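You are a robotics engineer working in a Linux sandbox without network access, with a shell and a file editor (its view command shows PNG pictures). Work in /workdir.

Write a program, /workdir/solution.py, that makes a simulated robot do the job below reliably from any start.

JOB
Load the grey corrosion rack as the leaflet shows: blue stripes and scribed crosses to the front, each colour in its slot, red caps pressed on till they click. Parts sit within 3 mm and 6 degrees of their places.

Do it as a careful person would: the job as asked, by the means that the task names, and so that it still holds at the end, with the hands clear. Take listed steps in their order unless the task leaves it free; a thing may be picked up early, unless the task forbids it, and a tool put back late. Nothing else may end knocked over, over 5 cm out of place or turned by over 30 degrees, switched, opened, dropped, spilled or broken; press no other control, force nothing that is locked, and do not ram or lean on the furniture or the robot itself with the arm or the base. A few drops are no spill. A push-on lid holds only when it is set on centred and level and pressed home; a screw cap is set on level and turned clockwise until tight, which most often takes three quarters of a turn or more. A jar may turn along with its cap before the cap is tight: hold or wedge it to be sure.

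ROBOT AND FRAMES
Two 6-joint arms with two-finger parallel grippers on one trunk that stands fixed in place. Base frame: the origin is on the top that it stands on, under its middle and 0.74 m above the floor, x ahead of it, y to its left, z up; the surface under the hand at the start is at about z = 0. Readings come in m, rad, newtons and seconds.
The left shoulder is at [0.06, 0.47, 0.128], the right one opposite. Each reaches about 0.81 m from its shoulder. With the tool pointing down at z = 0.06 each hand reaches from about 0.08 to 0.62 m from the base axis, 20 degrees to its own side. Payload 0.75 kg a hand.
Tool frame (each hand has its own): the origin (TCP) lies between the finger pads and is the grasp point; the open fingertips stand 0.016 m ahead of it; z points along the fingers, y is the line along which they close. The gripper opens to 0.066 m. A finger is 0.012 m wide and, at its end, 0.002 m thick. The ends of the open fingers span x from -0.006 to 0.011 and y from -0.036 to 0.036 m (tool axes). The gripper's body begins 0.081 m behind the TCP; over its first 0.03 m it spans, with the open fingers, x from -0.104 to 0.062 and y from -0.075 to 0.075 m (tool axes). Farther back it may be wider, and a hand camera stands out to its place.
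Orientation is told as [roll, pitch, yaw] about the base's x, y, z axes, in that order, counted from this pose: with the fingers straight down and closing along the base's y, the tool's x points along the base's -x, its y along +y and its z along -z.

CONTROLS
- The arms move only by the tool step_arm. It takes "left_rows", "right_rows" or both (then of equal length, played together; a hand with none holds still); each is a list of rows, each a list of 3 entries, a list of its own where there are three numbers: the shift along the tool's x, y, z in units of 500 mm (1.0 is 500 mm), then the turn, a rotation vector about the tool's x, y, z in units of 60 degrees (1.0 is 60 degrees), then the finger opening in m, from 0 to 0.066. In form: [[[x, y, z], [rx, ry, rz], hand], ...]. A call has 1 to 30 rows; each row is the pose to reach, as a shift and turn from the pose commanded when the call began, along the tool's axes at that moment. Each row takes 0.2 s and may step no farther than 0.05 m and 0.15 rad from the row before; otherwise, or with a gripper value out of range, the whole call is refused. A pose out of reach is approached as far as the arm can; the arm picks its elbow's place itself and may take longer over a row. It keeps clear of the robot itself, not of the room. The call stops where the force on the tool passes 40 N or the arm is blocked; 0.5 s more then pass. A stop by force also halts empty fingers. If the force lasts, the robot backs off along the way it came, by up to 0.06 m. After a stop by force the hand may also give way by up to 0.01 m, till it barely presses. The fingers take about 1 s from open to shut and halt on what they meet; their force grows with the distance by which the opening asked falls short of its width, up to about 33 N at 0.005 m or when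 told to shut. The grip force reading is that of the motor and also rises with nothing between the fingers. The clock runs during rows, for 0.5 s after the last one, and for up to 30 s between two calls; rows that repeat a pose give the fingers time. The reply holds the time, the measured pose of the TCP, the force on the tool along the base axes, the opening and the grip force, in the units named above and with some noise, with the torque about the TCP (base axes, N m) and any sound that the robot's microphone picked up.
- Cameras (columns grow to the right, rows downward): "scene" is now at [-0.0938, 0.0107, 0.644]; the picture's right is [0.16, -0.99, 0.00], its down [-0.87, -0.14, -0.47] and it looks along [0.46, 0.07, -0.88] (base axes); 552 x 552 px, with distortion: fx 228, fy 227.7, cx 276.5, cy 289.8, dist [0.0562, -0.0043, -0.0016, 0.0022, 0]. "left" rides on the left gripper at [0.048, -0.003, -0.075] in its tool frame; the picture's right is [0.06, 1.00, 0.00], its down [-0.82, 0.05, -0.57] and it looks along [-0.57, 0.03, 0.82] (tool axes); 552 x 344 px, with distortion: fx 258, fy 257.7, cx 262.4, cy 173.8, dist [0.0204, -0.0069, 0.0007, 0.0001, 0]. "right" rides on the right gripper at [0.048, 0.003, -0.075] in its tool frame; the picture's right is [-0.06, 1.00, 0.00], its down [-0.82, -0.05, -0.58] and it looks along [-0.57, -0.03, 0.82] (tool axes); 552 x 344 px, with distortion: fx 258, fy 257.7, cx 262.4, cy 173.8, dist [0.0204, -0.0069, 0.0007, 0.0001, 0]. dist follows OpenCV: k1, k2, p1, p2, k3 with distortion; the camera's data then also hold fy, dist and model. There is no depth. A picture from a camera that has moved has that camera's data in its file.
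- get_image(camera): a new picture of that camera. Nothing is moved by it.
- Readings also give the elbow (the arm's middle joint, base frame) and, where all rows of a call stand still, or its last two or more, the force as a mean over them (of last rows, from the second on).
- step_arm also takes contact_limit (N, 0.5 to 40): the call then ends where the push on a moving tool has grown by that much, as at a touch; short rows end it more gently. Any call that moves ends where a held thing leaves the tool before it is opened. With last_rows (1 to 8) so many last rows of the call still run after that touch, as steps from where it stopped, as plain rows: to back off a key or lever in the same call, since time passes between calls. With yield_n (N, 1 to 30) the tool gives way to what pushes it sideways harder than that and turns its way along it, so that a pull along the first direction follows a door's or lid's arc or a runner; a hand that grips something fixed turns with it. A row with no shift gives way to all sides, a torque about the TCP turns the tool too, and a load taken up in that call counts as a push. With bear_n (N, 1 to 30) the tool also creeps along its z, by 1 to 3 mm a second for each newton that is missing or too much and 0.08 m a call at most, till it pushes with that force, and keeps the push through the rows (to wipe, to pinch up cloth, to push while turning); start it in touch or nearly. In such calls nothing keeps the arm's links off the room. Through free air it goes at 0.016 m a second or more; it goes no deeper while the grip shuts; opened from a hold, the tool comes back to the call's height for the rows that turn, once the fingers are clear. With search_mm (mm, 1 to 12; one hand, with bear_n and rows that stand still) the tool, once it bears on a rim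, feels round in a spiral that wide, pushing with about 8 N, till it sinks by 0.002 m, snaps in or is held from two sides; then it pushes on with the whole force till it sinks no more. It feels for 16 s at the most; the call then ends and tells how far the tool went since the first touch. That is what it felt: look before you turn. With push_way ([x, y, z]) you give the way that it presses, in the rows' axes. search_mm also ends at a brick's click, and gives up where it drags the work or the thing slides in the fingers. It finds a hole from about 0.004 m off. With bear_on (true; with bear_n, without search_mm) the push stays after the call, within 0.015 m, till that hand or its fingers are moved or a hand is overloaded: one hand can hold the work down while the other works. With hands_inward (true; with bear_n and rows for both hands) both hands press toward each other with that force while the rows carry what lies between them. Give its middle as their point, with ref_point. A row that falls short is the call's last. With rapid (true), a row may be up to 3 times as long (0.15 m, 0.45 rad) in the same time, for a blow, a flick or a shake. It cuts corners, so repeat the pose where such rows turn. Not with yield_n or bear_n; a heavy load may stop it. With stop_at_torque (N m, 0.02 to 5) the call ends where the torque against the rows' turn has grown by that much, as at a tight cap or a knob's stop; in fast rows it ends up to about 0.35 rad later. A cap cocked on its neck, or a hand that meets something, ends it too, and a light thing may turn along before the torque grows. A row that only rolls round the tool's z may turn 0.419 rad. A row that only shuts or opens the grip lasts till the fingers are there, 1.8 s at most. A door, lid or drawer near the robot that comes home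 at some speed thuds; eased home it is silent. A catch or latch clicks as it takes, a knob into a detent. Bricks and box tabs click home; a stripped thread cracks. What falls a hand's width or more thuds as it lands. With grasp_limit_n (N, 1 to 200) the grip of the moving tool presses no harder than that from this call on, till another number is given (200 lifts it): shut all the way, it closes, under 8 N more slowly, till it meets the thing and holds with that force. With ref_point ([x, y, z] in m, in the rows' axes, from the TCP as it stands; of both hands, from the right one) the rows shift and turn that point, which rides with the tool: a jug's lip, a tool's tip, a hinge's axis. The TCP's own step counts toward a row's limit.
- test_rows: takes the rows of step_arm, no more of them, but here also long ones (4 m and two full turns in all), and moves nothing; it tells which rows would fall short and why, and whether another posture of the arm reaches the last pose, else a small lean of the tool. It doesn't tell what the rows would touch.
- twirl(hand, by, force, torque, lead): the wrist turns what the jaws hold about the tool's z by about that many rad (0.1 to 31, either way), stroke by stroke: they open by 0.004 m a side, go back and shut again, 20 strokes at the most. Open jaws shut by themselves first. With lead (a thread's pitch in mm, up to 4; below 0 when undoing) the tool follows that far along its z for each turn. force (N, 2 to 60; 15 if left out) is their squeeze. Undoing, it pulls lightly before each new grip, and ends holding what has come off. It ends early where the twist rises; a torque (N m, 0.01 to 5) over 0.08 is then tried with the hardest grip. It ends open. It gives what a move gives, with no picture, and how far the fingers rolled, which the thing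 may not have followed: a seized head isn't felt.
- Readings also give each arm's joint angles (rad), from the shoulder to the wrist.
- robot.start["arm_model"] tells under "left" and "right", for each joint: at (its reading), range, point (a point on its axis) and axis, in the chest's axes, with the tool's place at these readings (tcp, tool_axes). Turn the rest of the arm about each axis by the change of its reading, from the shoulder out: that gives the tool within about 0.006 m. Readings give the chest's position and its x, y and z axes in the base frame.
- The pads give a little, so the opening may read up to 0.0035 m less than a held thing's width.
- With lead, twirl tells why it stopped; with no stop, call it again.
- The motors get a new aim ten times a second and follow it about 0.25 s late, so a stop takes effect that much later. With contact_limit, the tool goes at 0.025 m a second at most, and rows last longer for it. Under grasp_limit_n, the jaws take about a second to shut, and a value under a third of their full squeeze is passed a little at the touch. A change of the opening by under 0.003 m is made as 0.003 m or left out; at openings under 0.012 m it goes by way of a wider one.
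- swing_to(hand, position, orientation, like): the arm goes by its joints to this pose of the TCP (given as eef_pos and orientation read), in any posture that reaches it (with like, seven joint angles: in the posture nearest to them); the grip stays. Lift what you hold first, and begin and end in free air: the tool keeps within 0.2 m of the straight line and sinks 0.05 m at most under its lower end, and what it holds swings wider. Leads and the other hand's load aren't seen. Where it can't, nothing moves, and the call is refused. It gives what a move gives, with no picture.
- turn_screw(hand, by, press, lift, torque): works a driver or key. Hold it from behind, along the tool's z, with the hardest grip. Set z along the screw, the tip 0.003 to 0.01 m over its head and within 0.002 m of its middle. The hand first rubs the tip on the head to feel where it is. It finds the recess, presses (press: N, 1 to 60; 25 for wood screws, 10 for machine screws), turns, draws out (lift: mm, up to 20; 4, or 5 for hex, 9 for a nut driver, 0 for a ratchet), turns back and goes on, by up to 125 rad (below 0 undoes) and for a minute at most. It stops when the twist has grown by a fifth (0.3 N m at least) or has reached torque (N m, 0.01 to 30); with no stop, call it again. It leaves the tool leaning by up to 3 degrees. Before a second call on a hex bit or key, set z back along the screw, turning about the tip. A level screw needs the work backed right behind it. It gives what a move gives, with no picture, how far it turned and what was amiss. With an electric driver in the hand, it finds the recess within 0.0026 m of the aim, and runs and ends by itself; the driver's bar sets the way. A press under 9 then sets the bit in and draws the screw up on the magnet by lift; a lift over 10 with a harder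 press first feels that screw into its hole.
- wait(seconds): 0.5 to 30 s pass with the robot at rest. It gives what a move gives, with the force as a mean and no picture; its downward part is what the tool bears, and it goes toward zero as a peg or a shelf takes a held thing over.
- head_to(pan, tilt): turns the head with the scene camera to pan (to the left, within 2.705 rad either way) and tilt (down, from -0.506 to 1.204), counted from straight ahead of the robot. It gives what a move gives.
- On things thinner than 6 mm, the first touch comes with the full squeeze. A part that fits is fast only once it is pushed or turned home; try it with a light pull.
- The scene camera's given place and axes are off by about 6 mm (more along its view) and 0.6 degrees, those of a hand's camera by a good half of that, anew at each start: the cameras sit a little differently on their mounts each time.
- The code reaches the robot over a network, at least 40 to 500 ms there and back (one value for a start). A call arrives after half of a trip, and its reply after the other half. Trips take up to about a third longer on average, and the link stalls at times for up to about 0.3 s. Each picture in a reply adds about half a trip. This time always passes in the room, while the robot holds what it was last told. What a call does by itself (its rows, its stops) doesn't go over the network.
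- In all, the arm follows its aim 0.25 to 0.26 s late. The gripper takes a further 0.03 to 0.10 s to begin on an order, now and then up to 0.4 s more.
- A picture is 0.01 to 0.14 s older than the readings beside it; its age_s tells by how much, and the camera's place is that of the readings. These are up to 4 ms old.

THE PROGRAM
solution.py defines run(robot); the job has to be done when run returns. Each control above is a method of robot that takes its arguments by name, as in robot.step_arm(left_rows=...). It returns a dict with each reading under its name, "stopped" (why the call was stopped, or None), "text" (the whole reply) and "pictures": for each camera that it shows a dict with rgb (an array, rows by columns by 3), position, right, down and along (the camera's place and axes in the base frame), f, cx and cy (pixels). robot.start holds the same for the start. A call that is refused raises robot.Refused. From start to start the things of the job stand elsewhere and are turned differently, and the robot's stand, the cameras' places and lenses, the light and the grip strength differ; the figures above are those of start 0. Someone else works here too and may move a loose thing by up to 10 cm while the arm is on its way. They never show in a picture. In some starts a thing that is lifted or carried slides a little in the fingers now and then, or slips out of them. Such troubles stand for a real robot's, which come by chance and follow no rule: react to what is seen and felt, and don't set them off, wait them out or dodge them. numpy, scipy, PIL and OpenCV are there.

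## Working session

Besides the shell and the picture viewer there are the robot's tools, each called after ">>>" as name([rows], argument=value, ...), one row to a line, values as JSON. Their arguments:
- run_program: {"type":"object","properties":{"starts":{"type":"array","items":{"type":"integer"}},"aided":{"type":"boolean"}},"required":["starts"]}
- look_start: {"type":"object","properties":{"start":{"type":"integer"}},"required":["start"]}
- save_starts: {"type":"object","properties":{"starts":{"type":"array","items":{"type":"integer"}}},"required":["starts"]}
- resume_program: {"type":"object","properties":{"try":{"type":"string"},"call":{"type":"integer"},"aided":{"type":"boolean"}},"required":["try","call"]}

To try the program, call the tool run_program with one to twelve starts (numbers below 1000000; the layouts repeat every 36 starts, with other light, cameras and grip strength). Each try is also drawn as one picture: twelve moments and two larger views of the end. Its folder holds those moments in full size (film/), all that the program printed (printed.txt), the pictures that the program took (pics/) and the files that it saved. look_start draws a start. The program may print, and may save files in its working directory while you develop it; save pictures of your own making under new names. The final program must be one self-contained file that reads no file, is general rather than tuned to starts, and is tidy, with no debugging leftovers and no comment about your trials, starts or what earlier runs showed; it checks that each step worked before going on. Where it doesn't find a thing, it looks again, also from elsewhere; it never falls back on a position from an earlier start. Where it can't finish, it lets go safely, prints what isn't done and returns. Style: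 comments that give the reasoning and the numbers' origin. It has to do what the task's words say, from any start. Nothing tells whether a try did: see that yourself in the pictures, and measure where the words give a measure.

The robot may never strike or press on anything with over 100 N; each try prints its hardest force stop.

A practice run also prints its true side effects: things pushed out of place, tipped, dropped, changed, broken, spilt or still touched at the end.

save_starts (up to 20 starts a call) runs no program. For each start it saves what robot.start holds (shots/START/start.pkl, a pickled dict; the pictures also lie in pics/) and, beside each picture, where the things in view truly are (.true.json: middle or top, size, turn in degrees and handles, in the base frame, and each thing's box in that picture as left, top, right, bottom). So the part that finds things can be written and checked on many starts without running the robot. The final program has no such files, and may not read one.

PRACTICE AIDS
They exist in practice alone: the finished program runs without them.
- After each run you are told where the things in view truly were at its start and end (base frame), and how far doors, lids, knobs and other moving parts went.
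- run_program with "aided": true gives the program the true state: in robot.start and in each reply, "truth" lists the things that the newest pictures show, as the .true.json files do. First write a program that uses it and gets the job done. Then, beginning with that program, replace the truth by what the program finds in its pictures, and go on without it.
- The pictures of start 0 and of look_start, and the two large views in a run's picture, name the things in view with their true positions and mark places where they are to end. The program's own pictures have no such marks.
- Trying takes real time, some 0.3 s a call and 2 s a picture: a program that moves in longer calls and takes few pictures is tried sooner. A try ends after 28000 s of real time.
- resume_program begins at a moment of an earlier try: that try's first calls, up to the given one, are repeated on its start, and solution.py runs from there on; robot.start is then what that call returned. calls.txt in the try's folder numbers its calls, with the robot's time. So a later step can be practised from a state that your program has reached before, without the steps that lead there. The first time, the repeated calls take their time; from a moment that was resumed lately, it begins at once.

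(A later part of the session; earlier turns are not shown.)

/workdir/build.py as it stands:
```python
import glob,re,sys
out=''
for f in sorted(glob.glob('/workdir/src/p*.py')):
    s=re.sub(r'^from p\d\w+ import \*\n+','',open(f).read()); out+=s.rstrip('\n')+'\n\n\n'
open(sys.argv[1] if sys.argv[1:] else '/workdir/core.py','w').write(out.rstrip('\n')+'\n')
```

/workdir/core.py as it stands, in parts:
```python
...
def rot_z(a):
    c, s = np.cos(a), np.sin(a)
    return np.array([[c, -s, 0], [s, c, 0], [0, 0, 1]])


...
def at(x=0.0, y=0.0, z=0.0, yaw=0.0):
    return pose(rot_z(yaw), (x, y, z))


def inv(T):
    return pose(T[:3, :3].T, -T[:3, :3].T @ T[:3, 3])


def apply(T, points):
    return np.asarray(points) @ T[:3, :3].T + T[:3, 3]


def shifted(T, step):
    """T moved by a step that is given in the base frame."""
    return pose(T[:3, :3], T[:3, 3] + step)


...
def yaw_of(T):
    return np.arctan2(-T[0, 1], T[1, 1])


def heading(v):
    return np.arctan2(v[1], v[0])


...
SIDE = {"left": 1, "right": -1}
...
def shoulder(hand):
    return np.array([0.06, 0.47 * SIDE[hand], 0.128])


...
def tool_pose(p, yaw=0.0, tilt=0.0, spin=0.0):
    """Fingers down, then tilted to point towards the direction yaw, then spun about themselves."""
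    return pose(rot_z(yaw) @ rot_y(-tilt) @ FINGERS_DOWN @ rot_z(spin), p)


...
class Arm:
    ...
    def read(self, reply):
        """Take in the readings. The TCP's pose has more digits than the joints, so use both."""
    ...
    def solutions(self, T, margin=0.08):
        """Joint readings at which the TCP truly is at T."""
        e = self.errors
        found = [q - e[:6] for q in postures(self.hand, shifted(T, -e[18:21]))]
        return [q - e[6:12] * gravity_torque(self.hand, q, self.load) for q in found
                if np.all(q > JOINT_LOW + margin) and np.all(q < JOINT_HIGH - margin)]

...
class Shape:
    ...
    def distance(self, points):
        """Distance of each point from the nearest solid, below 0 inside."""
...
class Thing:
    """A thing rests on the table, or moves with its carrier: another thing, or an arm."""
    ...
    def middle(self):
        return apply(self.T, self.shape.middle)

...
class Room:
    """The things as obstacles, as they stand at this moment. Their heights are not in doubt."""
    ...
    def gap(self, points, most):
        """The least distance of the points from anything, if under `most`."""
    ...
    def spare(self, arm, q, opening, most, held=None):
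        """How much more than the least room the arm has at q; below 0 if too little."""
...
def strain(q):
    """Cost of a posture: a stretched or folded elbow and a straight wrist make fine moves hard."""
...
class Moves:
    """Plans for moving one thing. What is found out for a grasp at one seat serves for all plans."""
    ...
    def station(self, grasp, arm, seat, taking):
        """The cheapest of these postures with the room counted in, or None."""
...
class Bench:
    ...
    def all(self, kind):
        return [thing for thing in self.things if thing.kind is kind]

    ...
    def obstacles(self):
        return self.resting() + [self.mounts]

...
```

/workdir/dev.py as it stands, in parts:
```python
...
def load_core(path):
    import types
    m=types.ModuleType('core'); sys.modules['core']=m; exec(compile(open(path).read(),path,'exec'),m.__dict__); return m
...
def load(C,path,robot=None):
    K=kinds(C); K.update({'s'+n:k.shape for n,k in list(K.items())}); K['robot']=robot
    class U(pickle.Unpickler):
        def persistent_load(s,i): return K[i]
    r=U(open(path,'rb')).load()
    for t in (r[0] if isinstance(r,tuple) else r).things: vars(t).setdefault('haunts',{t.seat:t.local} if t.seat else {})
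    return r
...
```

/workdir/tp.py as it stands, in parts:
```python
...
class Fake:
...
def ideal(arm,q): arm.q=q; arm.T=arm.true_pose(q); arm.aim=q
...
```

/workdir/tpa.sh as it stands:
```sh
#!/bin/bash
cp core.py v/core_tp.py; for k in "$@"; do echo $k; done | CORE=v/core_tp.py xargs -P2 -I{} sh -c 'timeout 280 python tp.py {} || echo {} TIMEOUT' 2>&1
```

```bash
cd /workdir && cat > q3.py <<'E'
from dev import *
C=load_core('core.py')
exec(open('tp.py').read().split("for k in [int")[0].split("C=load_core(os.environ.get('CORE','core.py'))")[1])
from itertools import product
MM=1e-3
k=35
r=Fake(k); j=load(C,f'v/lay/{k}.pkl',r)
for a in j.arms: ideal(a,a.solutions(C.tool_pose((0.25, 0.55 * C.SIDE[a.hand], 0.28)))[0]); a.anchored=True
for a in j.arms: a.trim=np.zeros((2,6))
for t_ in j.things: t_.askew=False; t_.doubt=.001 if t_.kind is not C.LEAFLET else .008
for t in j.things:
    if t.kind not in (C.PANEL,): print(t,(t.middle*1e3).round(),f'yaw {np.degrees(C.yaw_of(t.T)):.0f}')
thing=max(j.all(C.BAR),key=lambda t:t.middle[0])
others=[t for t in j.obstacles() if t is not thing]
room,skin=C.Room(others),C.apply(thing.T,thing.kind.skin)+C.UP*5*MM
for length,a in product((0.03,0.06,0.09),range(0,360,30)):
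    way=C.rot_z(a*C.DEG)[:,0]
    if min(room.gap(skin + way * s, 2 * MM) for s in np.linspace(0.005, length, 5)) < min(room.gap(skin, 2 * MM), 1.9 * MM):
        print(length,a,'blocked'); continue
    behind = thing.middle - way * np.arange(0, 0.2, MM)[:, None]
    tip = behind[np.argmax(thing.shape.distance(C.apply(C.inv(thing.T), behind)) > C.SHOVE_GAP)]
    tip[2], step, options = skin[:, 2].min() + 2 * MM, way * (length + C.SHOVE_GAP), []
    out=[]
    for arm,tilt in product(j.arms,range(0,80,8)):
        tool = C.tool_pose(tip, C.heading(tip - C.shoulder(arm.hand)), tilt * C.DEG) @ C.at(-C.PAD_MIDDLE_X, 0, -C.FINGERTIP_Z)
        path = [tool @ C.at(z=-C.APPROACH), tool, C.shifted(tool, step / 2), C.shifted(tool, step)]
        path = [q for T in path for q in arm.solutions(T)[:1] if C.strain(q) < np.inf]
        if len(path)==4: out.append((arm.hand[0],tilt,round(min(room.spare(arm, q, 0.0, MM) for q in path)*1e3,1),round(C.strain(path[1]),1)))
    m=C.Moves(j.arms, C.Thing(thing.kind, C.shifted(thing.T, way * length)), others)
    best=min([s.cost for s in (m.station(*c,m.here,True) for c in m.choices) if s],default=None)
    print(length,a,out,best)
E
python q3.py
```

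```text
rack [ 360. -106.   26.] yaw 0
leaflet [ 617. -175.  141.] yaw 0
tray [ 345. -422.   18.] yaw 1
rod [ 265. -449.   57.] yaw 1
rod [ 266. -498.   57.] yaw 1
tube [ 426. -373.   60.] yaw 1
tube [ 428. -469.   60.] yaw 1
stand [281. 225.  15.] yaw 24
bar [456. 222.  11.] yaw -8
bar [658. 206.  11.] yaw 155
funnel [ 189. -116.   36.] yaw 0
funnel [ 353. -624.   36.] yaw 0
cap [ 275. -387.   17.] yaw -16
cap [ 278. -289.    7.] yaw -92
0.03 0 [('l', 24, 1.0, np.float64(0.0)), ('l', 32, 1.0, np.float64(0.0)), ('l', 40, 1.0, np.float64(0.6)), ('l', 64, np.float64(-11.0), np.float64(1.2)), ('l', 72, np.float64(-14.7), np.float64(1.0))] None
0.03 30 [('l', 24, 1.0, np.float64(0.0)), ('l', 32, 1.0, np.float64(0.0)), ('l', 40, 1.0, np.float64(0.6)), ('l', 64, np.float64(-11.0), np.float64(1.2)), ('l', 72, np.float64(-14.7), np.float64(1.0))] None
0.03 60 [('l', 24, np.float64(-9.0), np.float64(0.3)), ('l', 32, 1.0, np.float64(0.0)), ('l', 40, 1.0, np.float64(0.0)), ('l', 64, np.float64(-11.0), np.float64(1.9)), ('l', 72, np.float64(-14.7), np.float64(1.0))] None
0.03 90 [('l', 32, 1.0, np.float64(0.3)), ('l', 40, 1.0, np.float64(0.0)), ('l', 48, 1.0, np.float64(1.6)), ('l', 64, np.float64(-11.0), np.float64(3.3)), ('l', 72, np.float64(-6.9), np.float64(1.0))] None
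0.03 120 [('l', 32, 1.0, np.float64(0.3)), ('l', 40, 1.0, np.float64(0.0)), ('l', 64, np.float64(-11.0), np.float64(3.2)), ('l', 72, np.float64(-6.9), np.float64(1.0))] None
0.03 150 [('l', 32, 1.0, np.float64(0.3)), ('l', 40, 1.0, np.float64(0.0)), ('l', 64, np.float64(-11.0), np.float64(3.2)), ('l', 72, np.float64(-6.9), np.float64(1.0))] None
0.03 180 [('l', 32, 1.0, np.float64(0.3)), ('l', 40, 1.0, np.float64(0.0)), ('l', 64, np.float64(-11.0), np.float64(3.2)), ('l', 72, np.float64(-6.9), np.float64(1.0))] None
0.03 210 [('l', 32, 1.0, np.float64(0.4)), ('l', 40, 1.0, np.float64(0.0)), ('l', 64, np.float64(-11.0), np.float64(3.3)), ('l', 72, np.float64(-6.9), np.float64(1.0))] None
0.03 240 [('l', 32, 1.0, np.float64(0.5)), ('l', 40, 1.0, np.float64(0.0)), ('l', 48, 1.0, np.float64(1.5)), ('l', 64, np.float64(-11.0), np.float64(3.5)), ('l', 72, np.float64(-6.9), np.float64(1.0))] None
0.03 270 [('l', 16, 1.0, np.float64(0.5)), ('l', 24, 1.0, np.float64(0.0)), ('l', 32, 1.0, np.float64(0.0)), ('l', 40, 1.0, np.float64(0.5)), ('l', 64, np.float64(-11.0), np.float64(1.3)), ('l', 72, np.float64(-7.1), np.float64(1.0))] None
0.03 300 [('l', 24, 1.0, np.float64(0.0)), ('l', 32, 1.0, np.float64(0.0)), ('l', 40, 1.0, np.float64(0.6)), ('l', 64, np.float64(-11.0), np.float64(1.2)), ('l', 72, np.float64(-14.7), np.float64(1.0))] None
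0.03 330 [('l', 24, 1.0, np.float64(0.0)), ('l', 32, 1.0, np.float64(0.0)), ('l', 40, 1.0, np.float64(0.6)), ('l', 64, np.float64(-11.0), np.float64(1.2)), ('l', 72, np.float64(-14.7), np.float64(1.0))] None
0.06 0 [('l', 32, 1.0, np.float64(0.0)), ('l', 40, 1.0, np.float64(0.6)), ('l', 64, np.float64(-11.0), np.float64(1.2)), ('l', 72, np.float64(-14.7), np.float64(1.0))] None
0.06 30 [('l', 24, 1.0, np.float64(0.0)), ('l', 32, 1.0, np.float64(0.0)), ('l', 40, 1.0, np.float64(0.6)), ('l', 64, np.float64(-11.0), np.float64(1.2)), ('l', 72, np.float64(-14.7), np.float64(1.0))] None
0.06 60 [('l', 24, np.float64(-9.0), np.float64(0.3)), ('l', 32, 1.0, np.float64(0.0)), ('l', 40, 1.0, np.float64(0.0)), ('l', 64, np.float64(-11.0), np.float64(1.9)), ('l', 72, np.float64(-14.7), np.float64(1.0))] None
0.06 90 [('l', 32, 1.0, np.float64(0.3)), ('l', 40, 1.0, np.float64(0.0)), ('l', 64, np.float64(-11.0), np.float64(3.3)), ('l', 72, np.float64(-6.9), np.float64(1.0))] None
0.06 120 [('l', 32, 1.0, np.float64(0.3)), ('l', 40, 1.0, np.float64(0.0)), ('l', 64, np.float64(-11.0), np.float64(3.2)), ('l', 72, np.float64(-6.9), np.float64(1.0))] None
0.06 150 [('l', 32, 1.0, np.float64(0.3)), ('l', 40, 1.0, np.float64(0.0)), ('l', 64, np.float64(-11.0), np.float64(3.2)), ('l', 72, np.float64(-6.9), np.float64(1.0))] None
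0.06 180 [('l', 32, 1.0, np.float64(0.3)), ('l', 40, 1.0, np.float64(0.0)), ('l', 64, np.float64(-11.0), np.float64(3.2)), ('l', 72, np.float64(-6.9), np.float64(1.0))] None
0.06 210 [('l', 32, 1.0, np.float64(0.4)), ('l', 40, 1.0, np.float64(0.0)), ('l', 64, np.float64(-11.0), np.float64(3.3)), ('l', 72, np.float64(-6.9), np.float64(1.0))] None
0.06 240 blocked
0.06 270 [('l', 24, 1.0, np.float64(0.0)), ('l', 32, 1.0, np.float64(0.0)), ('l', 40, 1.0, np.float64(0.5)), ('l', 64, np.float64(-11.0), np.float64(1.3)), ('l', 72, np.float64(-7.1), np.float64(1.0))] None
0.06 300 [('l', 32, 1.0, np.float64(0.0)), ('l', 40, 1.0, np.float64(0.6)), ('l', 64, np.float64(-11.0), np.float64(1.2)), ('l', 72, np.float64(-14.7), np.float64(1.0))] None
0.06 330 [('l', 32, 1.0, np.float64(0.0)), ('l', 40, 1.0, np.float64(0.6)), ('l', 72, np.float64(-14.7), np.float64(1.0))] None
0.09 0 [('l', 40, 1.0, np.float64(0.6)), ('l', 72, np.float64(-14.7), np.float64(1.0))] None
0.09 30 [('l', 32, 1.0, np.float64(0.0)), ('l', 40, 1.0, np.float64(0.6)), ('l', 64, np.float64(-11.0), np.float64(1.2)), ('l', 72, np.float64(-14.7), np.float64(1.0))] None
0.09 60 [('l', 24, np.float64(-9.0), np.float64(0.3)), ('l', 32, 1.0, np.float64(0.0)), ('l', 40, 1.0, np.float64(0.0)), ('l', 64, np.float64(-11.0), np.float64(1.9)), ('l', 72, np.float64(-14.7), np.float64(1.0))] None
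0.09 90 [('l', 32, 1.0, np.float64(0.3)), ('l', 40, 1.0, np.float64(0.0)), ('l', 48, 1.0, np.float64(1.6)), ('l', 64, np.float64(-11.0), np.float64(3.3)), ('l', 72, np.float64(-6.9), np.float64(1.0))] None
0.09 120 [('l', 32, 1.0, np.float64(0.3)), ('l', 40, 1.0, np.float64(0.0)), ('l', 64, np.float64(-11.0), np.float64(3.2)), ('l', 72, np.float64(-6.9), np.float64(1.0))] 1.045331249860126
0.09 150 [('l', 32, 1.0, np.float64(0.3)), ('l', 40, 1.0, np.float64(0.0)), ('l', 64, np.float64(-11.0), np.float64(3.2)), ('l', 72, np.float64(-6.9), np.float64(1.0))] 0.31201958571816096
0.09 180 [('l', 32, 1.0, np.float64(0.3)), ('l', 40, 1.0, np.float64(0.0)), ('l', 64, np.float64(-11.0), np.float64(3.2)), ('l', 72, np.float64(-6.9), np.float64(1.0))] 0.6210768684882739
0.09 210 blocked
0.09 240 blocked
0.09 270 [('l', 24, 1.0, np.float64(0.0)), ('l', 32, 1.0, np.float64(0.0)), ('l', 40, 1.0, np.float64(0.5)), ('l', 64, np.float64(-11.0), np.float64(1.3)), ('l', 72, np.float64(-7.1), np.float64(1.0))] None
0.09 300 [('l', 40, 1.0, np.float64(0.6)), ('l', 72, np.float64(-14.7), np.float64(1.0))] None
0.09 330 [('l', 40, 1.0, np.float64(0.6)), ('l', 72, np.float64(-14.7), np.float64(1.0))] None
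```

```bash
cd /workdir && python pa.py <<'E'
@@ 6
product((0.03, 0.06), [
====
product((0.03, 0.06, 0.09), [
@@ 6
np.linspace(0.005, length, 5)) <
====
np.linspace(0.005, length, 8)) <
E
./tpa.sh 35; cat src/p7*
```

```text
35 rR0 rR0 cR6 cR7 tR1 tR0 fL1 fR0 bL1 bR3 SHOVE[-52.  90.   0.] bL2 pL1 pR3 pL4 pR3 pL3 pR3 pL2 pL1 pL1 cpu 34
from p6_plan import *


# ----------------------------------------------------------------------------------------------
# The bench: what is known of it, and how the robot looks at it and moves over it
# ----------------------------------------------------------------------------------------------

FOUND = 0.45            # share of a model's edge points that must lie on edges in the picture
SURE = 0.65             # score of recognise(): true finds reach 0.8 to 2, chance ones about 0.4
SCENE_DOUBT = 8 * MM    # the scene camera has 3 mm a pixel, and is corrected on the rack alone
TALLEST = 0.12          # a tube in the tray
# Expected size of the errors of an arm: joint offsets, flex, camera mount, base.
ERROR_SPREAD = np.r_[[0.03] * 6, np.array([1, 1, 2, 10, 10, 1]) * 1e-3, [3 * MM] * 3, [0.006] * 3, [1.5 * MM] * 3]



class Bench:
    def __init__(self, robot):
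        self.robot = robot
        self.arms = [Arm(robot, hand) for hand in SIDE]
        self.things, self.mounts = [], Thing(MOUNTS, STANDING)
        self.lost = []          # things that are not where they were thought to be
        self.floor = TALLEST    # while some thing's place is unknown, the hands keep above this
        self.scene_error = np.zeros(6)
        self.table_colour = {}
        self.sources = []       # the seats in which the parts come

    def all(self, kind):
        return [thing for thing in self.things if thing.kind is kind]

    def occupant(self, seat):
        return next((thing for thing in self.things if thing.seat is seat), None)

    def other(self, arm):
        return self.arms[arm is self.arms[0]]

    def resting(self):
        return [t for t in self.things if not isinstance(t.carrier, Arm)]

    def obstacles(self):
        return self.resting() + [self.mounts]

    # ---- moving ------------------------------------------------------------------------------

    def room(self, arm, *others):
        """What the arm has to keep clear of, with the other arm also in these postures."""
        other = self.other(arm)
        limbs = [part for q in (other.q, *others) for part in body(other, q)]
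        return Room(self.obstacles() + limbs + [other.held] * bool(other.held), self.floor)

    def travel(self, arm, goal):
        if np.abs(goal - arm.q).max() < 0.02:
            return
        room = self.room(arm)
        corners = route(arm, goal, room)
        if corners is None:
            arm.follow(next(escapes(arm, room), [arm.q]), rest=False)
            corners = route(arm, goal, room)
        if corners is None:
            raise Trouble(f"the {arm.hand} arm has no free way")
        arm.glide(corners)

    def park(self, *arms):
        """Out of the scene camera's view of the things, and above them all."""
        for arm in arms or sorted(self.arms, key=lambda a: -a.T[1, 3] * SIDE[a.hand]):
            self.travel(arm, arm.solutions(tool_pose((0.25, 0.55 * SIDE[arm.hand], 0.28)))[0])

    def face(self, arm, points, distances, elevation, ways=(), busy=(), stay=0.0, used=()):
        """Bring the hand's camera to where it sees the points, looking down at about that angle
        and towards one of these headings, and from none of the places `used` already. The other
        arm is going to be in the postures `busy`."""
        other = self.other(arm)
        middle, room = points.mean(0), self.room(arm, *ladder(other, other.q)[::-3], *busy)
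        sight = Room([t for t in self.obstacles() if t.kind is not MOUNTS]
                     + [part for q in busy[-1:] or [None] for part in body(other, q)])
        options = [(strain(q) + 0.3 * np.abs(q - arm.q).sum(), q, eye)
                   for q, eye in viewpoints(arm, middle, distances, range(-10, 50, 12), (0, 60, -60))]
        eye = apply(arm.T, CAMERA)
        if stay and angle(middle - eye, arm.T[:3, :3] @ SIGHT) < 0.25 and np.linalg.norm(middle - eye) < 1.2 * max(distances):
            options.append((-stay, arm.q, eye))
        ranked = []
        for cost, q, eye in options:
            cost += ((np.pi / 2 - angle(eye - middle, UP) - elevation * DEG) / 0.25) ** 2
            cost += 10 * np.linalg.norm(eye - middle)
            cost += 6 * min([1 - np.cos(heading(middle - eye) - way) for way in ways], default=0)
            cost += sum(8 * np.exp(-(angle(eye - middle, place - middle) / 0.3) ** 2) for place in used)
            ranked.append((cost, q, eye))
        best, limit, opening = None, np.inf, arm.gap if arm.held else WIDE_OPEN
        for cost, q, eye in sorted(ranked, key=lambda option: option[0]):
            if cost >= limit:
                break
            if room.spare(arm, q, opening, TRAVEL_ROOM + 5 * MM, arm.held) > TRAVEL_ROOM:
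                cost += 10 * (sight.hidden(points, eye) | blind(apply(inv(arm.true_pose(q)), points))).mean()
                best, limit = (q, cost) if cost < limit else (best, limit)
        if best is not None:
            self.travel(arm, best)
            if arm.gap < opening - 4 * MM:
                arm.fingers(opening)
        return best is not None

    # ---- pictures ----------------------------------------------------------------------------

    def view(self, arm=None):
        return self.views([arm])[0]

    def views(self, arms):
        """The joints creep on for a moment after a move, so the readings are taken anew."""
        reply = self.robot.wait(seconds=0.5)
        for arm in self.arms:
            arm.read(reply)
        return [self.picture(arm) for arm in arms]

    def picture(self, arm):
        """A picture from the arm's camera, or the scene camera, with the camera's true place."""
        name = arm.hand if arm else "scene"
        view = View(self.robot.get_image(camera=name)["pictures"][name])
        limbs = [part for other in self.arms if other is not arm for part in body(other)]
        if arm:
            # The place that comes with the picture is 1 to 2 mm off the TCP's reading in the base
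            # frame, so only the camera's direction is taken from it, once.
            if arm.mount is None:
                turn = forward(arm.hand, arm.q)[:3, :3].T @ view.T[:3, :3]
                arm.mount = pose(turn, CAMERA - (0, 3 * MM * SIDE[arm.hand], 0))
            view.T = arm.camera_pose(arm.q)
            view.mask_fingers(arm.T, arm.gap, 2)
            view.limbs = limbs
        else:
            view.T = nudged(view.T, self.scene_error)
            view.free = ~view.covered_by(limbs, 4)
        uv = np.mgrid[0:view.width:8, 0:view.height:8].reshape(2, -1).T
        x, y, _ = view.on_level(uv, 0).T
        bare = (view.sees(uv) & (0.1 < x) & (x < 0.7) & (np.abs(y) < 0.5)
                & ~view.lookup(view.covered_by(self.things + limbs, 6), uv))
        if bare.sum() > 60 or name not in self.table_colour:
            self.table_colour[name] = np.median(view.lookup(view.rgb, uv[bare] if bare.any() else uv), 0)
        view.set_colours(self.table_colour[name])
        return view

    def align(self, view, base, spread):
        """Correct the camera's place so that the base shows where it is known to be."""
        T = base.T
        fit([view], group_of(base, self.things), self.things, view.T, spread, (2, 1.5, 1.5))
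        view.T = T @ inv(base.T) @ view.T
        base.T = T

    def confirm(self, views, thing, reach):
        """Find a resting thing within reach of where it is thought to be, or leave it there.
        Returns whether it was found, or None if too little of it would show."""
        group, start = group_of(thing, self.things), thing.T
        shown = [sum(len(view.edges_of(t, self.things)[0]) for t in group) for view in views]
        view = views[np.argmax(shown)]
        if max(shown) < min(40, len(thing.shape.points) / 2):
            return None
        if reach > 3 * MM:
            swivel = np.clip(reach / thing.shape.radius, 0, 0.3)
            round_thing = thing.kind.turned and abs(start[2, 2]) > 0.9
            search(view, group, self.things, reach, [0] if round_thing else np.linspace(-swivel, swivel, 7))
        share = fit(views, group, self.things, at(*thing.middle), ON_LEVEL)[0]
        if share < FOUND or thing.kind in VIVID and coverage(view, thing, self.things) < 0.25:
            thing.T = start
            return False
        thing.doubt = 0.005 * np.linalg.norm(thing.middle - view.eye)
        return True

    # ---- calibration -------------------------------------------------------------------------

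    def calibration_postures(self, arm, count):
        """Views of the rack, each chosen to tell the most that the earlier ones have not told."""
        room, options = self.room(arm), []
        for q, _ in viewpoints(arm, self.rack.middle, (0.27, 0.33), (-20, 0, 20, 40), (0, 70, -70, 130, -130)):
            if room.spare(arm, q, WIDE_OPEN, 0.04) > 0.025:
                camera = lambda e: nudged(arm.true_pose(q, e) @ at(*CAMERA), e[12:18])
                rack = lambda e: camera(e * 0) @ inv(camera(e)) @ self.rack.T
                J = np.array([difference(self.rack.T, rack(e)) for e in np.diag(ERROR_SPREAD) * 1e-3]) * 1e3
                J /= spread(0.5, 0.15)
                options.append((q, J @ J.T))
        known, chosen = np.eye(len(ERROR_SPREAD)), []
        while options and len(chosen) < count:
            q, gain = options.pop(np.argmax([np.linalg.slogdet(known + gain)[1] for _, gain in options]))
            known += gain
            chosen.append(q)
        return sorted(chosen, key=lambda q: q[5])

    def adjust(self, sightings, start):
        """The arms' errors and the rack's place that explain all sightings of the rack best
        (Gauss-Newton in units of the expected sizes; a sighting that is far out counts less)."""
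        def unpack(x):
            return (start @ at(x[0] * 0.03, x[1] * 0.03, 0, x[2] * 0.05),
                    dict(zip(self.arms, x[3:].reshape(2, -1) * ERROR_SPREAD)))

        def misses(x):
            rack, errors = unpack(x)
            return np.concatenate([
                weight @ difference(arm.camera_pose(q, errors[arm]) @ seen, rack)
                for arm, q, seen, weight in sightings])

        x, trust = np.zeros(3 + 2 * len(ERROR_SPREAD)), 1.0
        for _ in range(4):
            miss = misses(x)
            J = np.array([misses(x + step) - miss for step in np.eye(len(x)) * 1e-4]).T / 1e-4
            step = np.linalg.solve((J.T * trust) @ J + np.eye(len(x)), -(J.T * trust) @ miss - x)
            x += step
            trust = np.repeat(1 / (1 + ((miss + J @ step).reshape(-1, 6) ** 2).mean(1) / 4), 6)
        self.rack.T, errors = unpack(x)
        for arm in self.arms:
            arm.errors = errors[arm]
            arm.read(arm.reply)
        return misses(x).reshape(-1, 6)

    def sighting(self, arm, q, view):
        """The rack's pose in the camera's frame, and the weights for it, or None."""
        rack, expected = self.rack, self.rack.T
        view.T = arm.camera_pose(q)
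        for yaw in (0, 4, -4, 8, -8):
            search(view, [rack], self.things, 0.06, np.array([yaw - 1, yaw + 1]) * DEG)
            share, information = fit([view], [rack], self.things, rack.T, spread(15, 4), (12, 9, 6, 4, 3, 2, 1.5, 1.5))
            seen, rack.T = inv(view.T) @ rack.T, expected
            if share > 0.65:
                # The model of the arm is itself good to about 0.25 mm and 0.06 degrees.
                error = np.linalg.inv(information + np.eye(6)) + np.diag(spread(0.25, 0.06) ** 2)
                return arm, q, seen, np.linalg.cholesky(np.linalg.inv(error)).T
        return None

    def calibrate(self):
        """The joints read up to 3 degrees off, but in a way that a few constants describe. These
        follow from looking at the rack in several postures."""
        start, sightings = self.rack.T, []
        for arm in self.arms:
            pending, count = [], len(sightings)
            for q in self.calibration_postures(arm, 7):
                corners = route(arm, q, self.room(arm))
                if corners:
                    arm.glide(corners)
                    arm.relax()
                    view = self.view(arm)
                    pending.append((arm.q, view))
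            # Each sighting makes the others easier to find, so those that fail get a second turn.
            for _ in range(2):
                for q, view in list(pending):
                    found = self.sighting(arm, q, view)
                    if found:
                        sightings.append(found)
                        pending = [entry for entry in pending if entry[1] is not view]
                        if len(sightings) - count in (1, 3):
                            self.adjust(sightings, start)
            if len(sightings) - count < 4:
                raise Trouble(f"the {arm.hand} camera saw too little of the rack")
            self.adjust(sightings, start)
            self.park(arm)
        self.rack.doubt = 1 * MM

    # ---- finding everything ------------------------------------------------------------------

    def add(self, kind, seat=None):
        thing = Thing(kind, STANDING)
        if seat:
            thing.put(seat.pose(), seat.carrier, seat)
            self.sources.append(seat)
        thing.doubt = SCENE_DOUBT
        self.things.append(thing)
        return thing

    def pick_out(self, view, thing):
        """Find the thing in a scene picture; if it does not show clearly, it counts as lost."""
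        score, T, carrier = (discover(view, thing, self.things) or [(0, at(x=0.35), None)])[0]
        thing.put(T, carrier)
        if score < SURE:
            self.drop(thing)
        return score

    def find_rack(self, view):
        self.rack = self.add(RACK)
        if self.pick_out(view, self.rack) < SURE:
            raise Trouble("the rack is not to be seen")
        # The leaflet stands behind the rack; its middle is about 0.27 m back and 0.14 m up.
        leaflet = self.add(LEAFLET)
        recognise(view, leaflet, self.things, view.project(apply(self.rack.T, (0.27, 0, 0.14)))[0], 0.16)
        self.rack.doubt = leaflet.doubt = 0.02

    def find_parts(self, view):
        self.tray = self.add(TRAY)
        for kind, spots, rim in ((ROD, TRAY_RODS, 27.4), (TUBE, TRAY_TUBES, 24.6)):
            for xy in spots:
                self.add(kind, socket(kind, self.tray, xy, TRAY_TOP, rim))
        self.sources += [socket(FUNNEL, self.tray, xy, TRAY_TOP, 35) for xy in TRAY_FUNNELS]
        self.pick_out(view, self.tray)
        self.stand = self.add(STAND)
        for xy in product(STAND_ROWS, SLOT_Y):
            seat = self.add(PANEL, socket(PANEL, self.stand, xy, 13, 30)).seat
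            seat.entries.append(seat.home._replace(local=seat.home.local @ at(yaw=np.pi)))
        self.pick_out(view, self.stand)
        for kind in (BAR, BAR, FUNNEL, FUNNEL, CAP, CAP):
            self.pick_out(view, self.add(kind))

    def survey(self, tilt):
        self.things, self.lost, self.sources, self.floor = [], [], [], TALLEST
        self.scene_error = np.zeros(6)
        for arm in self.arms:
            arm.errors = np.zeros(len(ERROR_SPREAD))
            arm.anchor(arm.q)
        self.park()
        self.robot.head_to(pan=0.0, tilt=tilt)
        self.find_rack(self.view())
        seen = self.rack.T
        self.calibrate()
        true, self.rack.T, view = self.rack.T, seen, self.view()
        if not self.stayed(view, self.rack):
            raise Trouble("the rack was moved while the arms were measured on it")
        # Correct the scene camera by where the rack truly is (its errors: 6 mm and 0.6 degrees).
        nominal = view.T
        fit([view], [self.rack], self.things, view.T, spread(8, 0.8), (6, 4, 3, 2, 1.5, 1.5), true)
        view.T, self.rack.T = true @ inv(self.rack.T) @ view.T, true
        self.scene_error = difference(nominal, view.T)
        leaflet = self.all(LEAFLET)[0]
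        if self.confirm([view], leaflet, 0.03):
            leaflet.doubt = SCENE_DOUBT
        self.find_parts(view)
        # The scene camera can put a funnel 0.1 m off, so the hands keep high till that is settled.
        for funnel in self.all(FUNNEL):
            if funnel not in self.lost and not self.inspect(funnel):
                self.lose(funnel)
        self.floor = 0.0

    # ---- close looks -------------------------------------------------------------------------

    def update(self, view):
        """Improve the places of all things that show well in a close picture and need it."""
        for thing in self.resting():
            doubt = 0.005 * np.linalg.norm(thing.middle - view.eye)
            inside = view.sees(view.project(apply(thing.T, thing.shape.corners))).mean()
            if doubt < min(0.7 * thing.doubt, 2 * MM) and inside > 0.6 and thing.kind not in (PANEL, LEAFLET):
                self.recheck(view, thing)

    def recheck(self, view, thing):
        """Confirm a thing, and read from the picture what the scene camera could not tell."""
        reach = 2 * thing.doubt + 3 * MM
        if not thing.seat and (thing.kind is CAP or len(thing.kind.rests) > 1 and thing.doubt > SCENE_DOUBT):
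            before = thing.T, thing.carrier
            if recognise(view, thing, self.things, view.project(thing.middle)[0], reach) < SURE:
                thing.put(*before)
                return False
        elif thing.seat:
            reach = 4 * MM
        if not self.confirm([view], thing, reach):
            return False
        if thing.kind is BAR and not read_stripe(view, thing, self.things):
            thing.doubt = 3 * MM
            return False
        for panel in [t for t in group_of(thing, self.things) if t.kind is PANEL]:
            known = panel.seat and panel.colour != "panel"
            panel.doubt = thing.doubt if known or read_panel(view, panel, self.things) else 3 * MM
        return thing.doubt < 3 * MM

    def nearest_arms(self, point):
        return sorted(self.arms, key=lambda arm: np.linalg.norm(point - shoulder(arm.hand)) + 9 * bool(arm.held))

    def close_views(self, thing):
        """Close pictures of the thing from up to three sides, as many as are asked for."""
        upright, used = thing.kind is STAND or thing.kind is PANEL and thing.seat, []
        # The camera sits 0.09 m behind the fingertips, which have to stay above the floor.
        distance = max(0.17 + 0.6 * thing.shape.radius, self.floor + 0.12 - self.top(thing))
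        for turn in (0, 0.7, -0.7):
            tops = apply(thing.T, thing.shape.corners)
            tops[:, 2] = tops[:, 2].max() + 2 * MM
            for arm in self.nearest_arms(thing.middle):
                way = heading(thing.T[:3, 0] if upright else thing.middle - shoulder(arm.hand)) + turn
                if self.face(arm, tops, (distance, distance + 0.05), 48 if upright else 60, [way], used=used):
                    used.append(apply(arm.T, CAMERA))
                    yield self.view(arm)
                    break

    def spot_nearby(self, view, thing):
        """A loose thing that is not where it was thought to be may still be in the picture."""
        before, middle = (thing.T, thing.carrier), thing.middle
        for score, T, carrier in discover(view, thing, self.things):
            thing.put(T, carrier)
            if score > SURE and np.linalg.norm(thing.middle - middle) < 0.15:
                thing.doubt = SCENE_DOUBT
                return
        thing.put(*before)

    def inspect(self, thing):
        """Look at the thing closely till its place is known well."""
        subject = thing.carrier if thing.kind is PANEL and thing.seat else thing
        for view in self.close_views(thing):
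            if self.recheck(view, subject) and thing.doubt < 3 * MM:
                self.update(view)
                return True
            if thing.kind in (CAP, FUNNEL) and not thing.seat:
                self.spot_nearby(view, thing)
        return False

    # ---- things that were moved or dropped ---------------------------------------------------

    def lose(self, thing):
        """The thing has to be looked for; it may have been moved along with its tray or stand."""
        for suspect in [thing] + [thing.carrier] * (thing.seat in self.sources):
            if suspect not in self.lost:
                self.lost.append(suspect)

    def drop(self, thing):
        """The thing may be anywhere now."""
        if not thing.astray:
            thing.last_seen = thing.middle
        thing.put(NOWHERE)
        thing.doubt = SCENE_DOUBT
        self.lose(thing)

    def stayed(self, view, thing):
        """Does the scene picture allow that the thing is still in its place?"""
        T, doubt = thing.T, thing.doubt
        found = self.confirm([view], thing, 0)
        near = np.abs(apply(T, thing.shape.corners) - apply(thing.T, thing.shape.corners)).max() < SCENE_DOUBT
        thing.T, thing.doubt = T, doubt
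        return found is None or found and near

    def top(self, thing):
        """The height of the thing with all that it carries."""
        return max([apply(thing.T, thing.shape.corners)[:, 2].max()]
                   + [self.top(t) for t in self.things if t.carrier is thing])

    def relocate(self):
        """Look over the whole bench, then closely at each place where a lost thing may be."""
        self.floor = TALLEST
        self.park()
        view = self.view()
        for thing in self.resting():
            if not thing.seat and thing.kind is not LEAFLET and not self.stayed(view, thing):
                self.lose(thing)
        # Large things first: what stands on one has gone along with it.
        for thing in sorted(self.lost, key=lambda t: -t.shape.radius):
            self.floor = max(map(self.top, self.lost))
            thing.doubt = SCENE_DOUBT
            if thing.astray or not (self.stayed(view, thing) and self.inspect(thing)):
                self.drop(thing)
                if not self.track_down(view, thing):
                    thing.put(NOWHERE)
            self.lost.remove(thing)
        self.floor = 0.0

    def track_down(self, scene, thing):
        """Look where the thing was last and where the scene camera suggests; then let the hands'
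        cameras search the bench."""
        guesses, last, tried = discover(scene, thing, self.things, 5), thing.last_seen, []
        if thing.kind not in GRIPS:
            score = recognise(scene, thing, self.things, scene.project(last)[0], 0.12)
            return self.try_guesses(thing, guesses + [(score, thing.T, None)])

        def follow_up(guesses, spots=()):
            # A vivid part that leans on something matches none of its resting poses well.
            least = SURE * (0.4 if thing.kind in VIVID else 0.7)
            found = [(score, apply(T, thing.shape.middle)) for score, T, _ in guesses if score > least]
            found += [(SURE, spot) for spot in spots]
            for _, spot in sorted(found, key=lambda f: np.linalg.norm((f[1] - last)[:2]) - 0.15 * f[0])[:4]:
                if all(np.linalg.norm((spot - other)[:2]) > 0.035 for other in tried):
                    tried.append(spot)
                    if self.look_round(thing, spot):
                        return True
            return False

        below = np.r_[last[:2], min(last[2], 0.05)]
        if follow_up(guesses, [below]):
            return True
        # From 0.3 m, a picture shows a patch of about 0.2 m between and beyond the fingers.
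        spots = [np.array([x, y, 0.03]) for x, y in product((0.18, 0.36, 0.54), np.linspace(-0.54, 0.54, 7))]
        for spot in sorted(spots, key=lambda spot: np.linalg.norm(spot - last)):
            thing.put(NOWHERE)
            arm = self.nearest_arms(spot)[0]
            if self.face(arm, spot[None], (0.26, 0.32), 70) and follow_up(discover(self.view(arm), thing, self.things, 5)):
                return True
        return False

    def look_round(self, thing, spot):
        """Look for a part near the spot from three sides."""
        thing.put(NOWHERE)
        views = list(self.close_views(Thing(thing.kind, at(*(spot - thing.shape.middle)))))
        if not views or self.make_out(views, thing, spot) < FOUND + 0.05:
            return False
        return thing.kind is not BAR or self.inspect(thing)

    def make_out(self, views, thing, spot):
        """Give the part the pose near the spot that the pictures bear out best: in a seat into
        which it may have fallen, resting on a top, or lying anyhow. Returns how well they do."""
        thing.put(NOWHERE)
        haunts = {seat: seat.pose(local) for seat, local in thing.haunts.items() if not self.occupant(seat)}
        guesses = [(0.1, T) for T in haunts.values()]
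        guesses += [(0.03, T) for view in views for _, T, _ in discover(view, thing, self.things)]
        if thing.kind in VIVID:
            guesses += [(0.0, T) for T in locate(views, thing, self.things, spot, 0.05)]
        results = [(0.0, 0.0, NOWHERE)]
        for bonus, thing.T in guesses:
            if np.linalg.norm((thing.middle - spot)[:2]) < 0.15:
                share = borne_out(views, thing, self.things)
                results.append((share + bonus + 0.02 * thing.T[2, 2], share, thing.T))
        _, share, T = max(results, key=lambda result: result[0])
        thing.put(T, support(self.things, apply(T, thing.shape.middle))[0])
        thing.doubt = 3 * MM if thing.kind is BAR else 1.5 * MM
        # A part that stands about upright over one of these seats is in it, though maybe not home.
        for seat, home in haunts.items():
            if np.linalg.norm(thing.middle - apply(home, thing.shape.middle)) < 0.03 and T[2, 2] > 0.5:
                thing.put(home, seat.carrier, seat)
                if thing.off_home(T):
                    thing.T, thing.askew = T, True
        return share

    def try_guesses(self, thing, guesses):
        for score, T, carrier in sorted(guesses, key=lambda guess: -guess[0])[:3]:
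            thing.put(T, carrier)
            thing.doubt = 1.5 * SCENE_DOUBT
            if score > 0.7 * SURE and self.inspect(thing):
                return True
        return False
```

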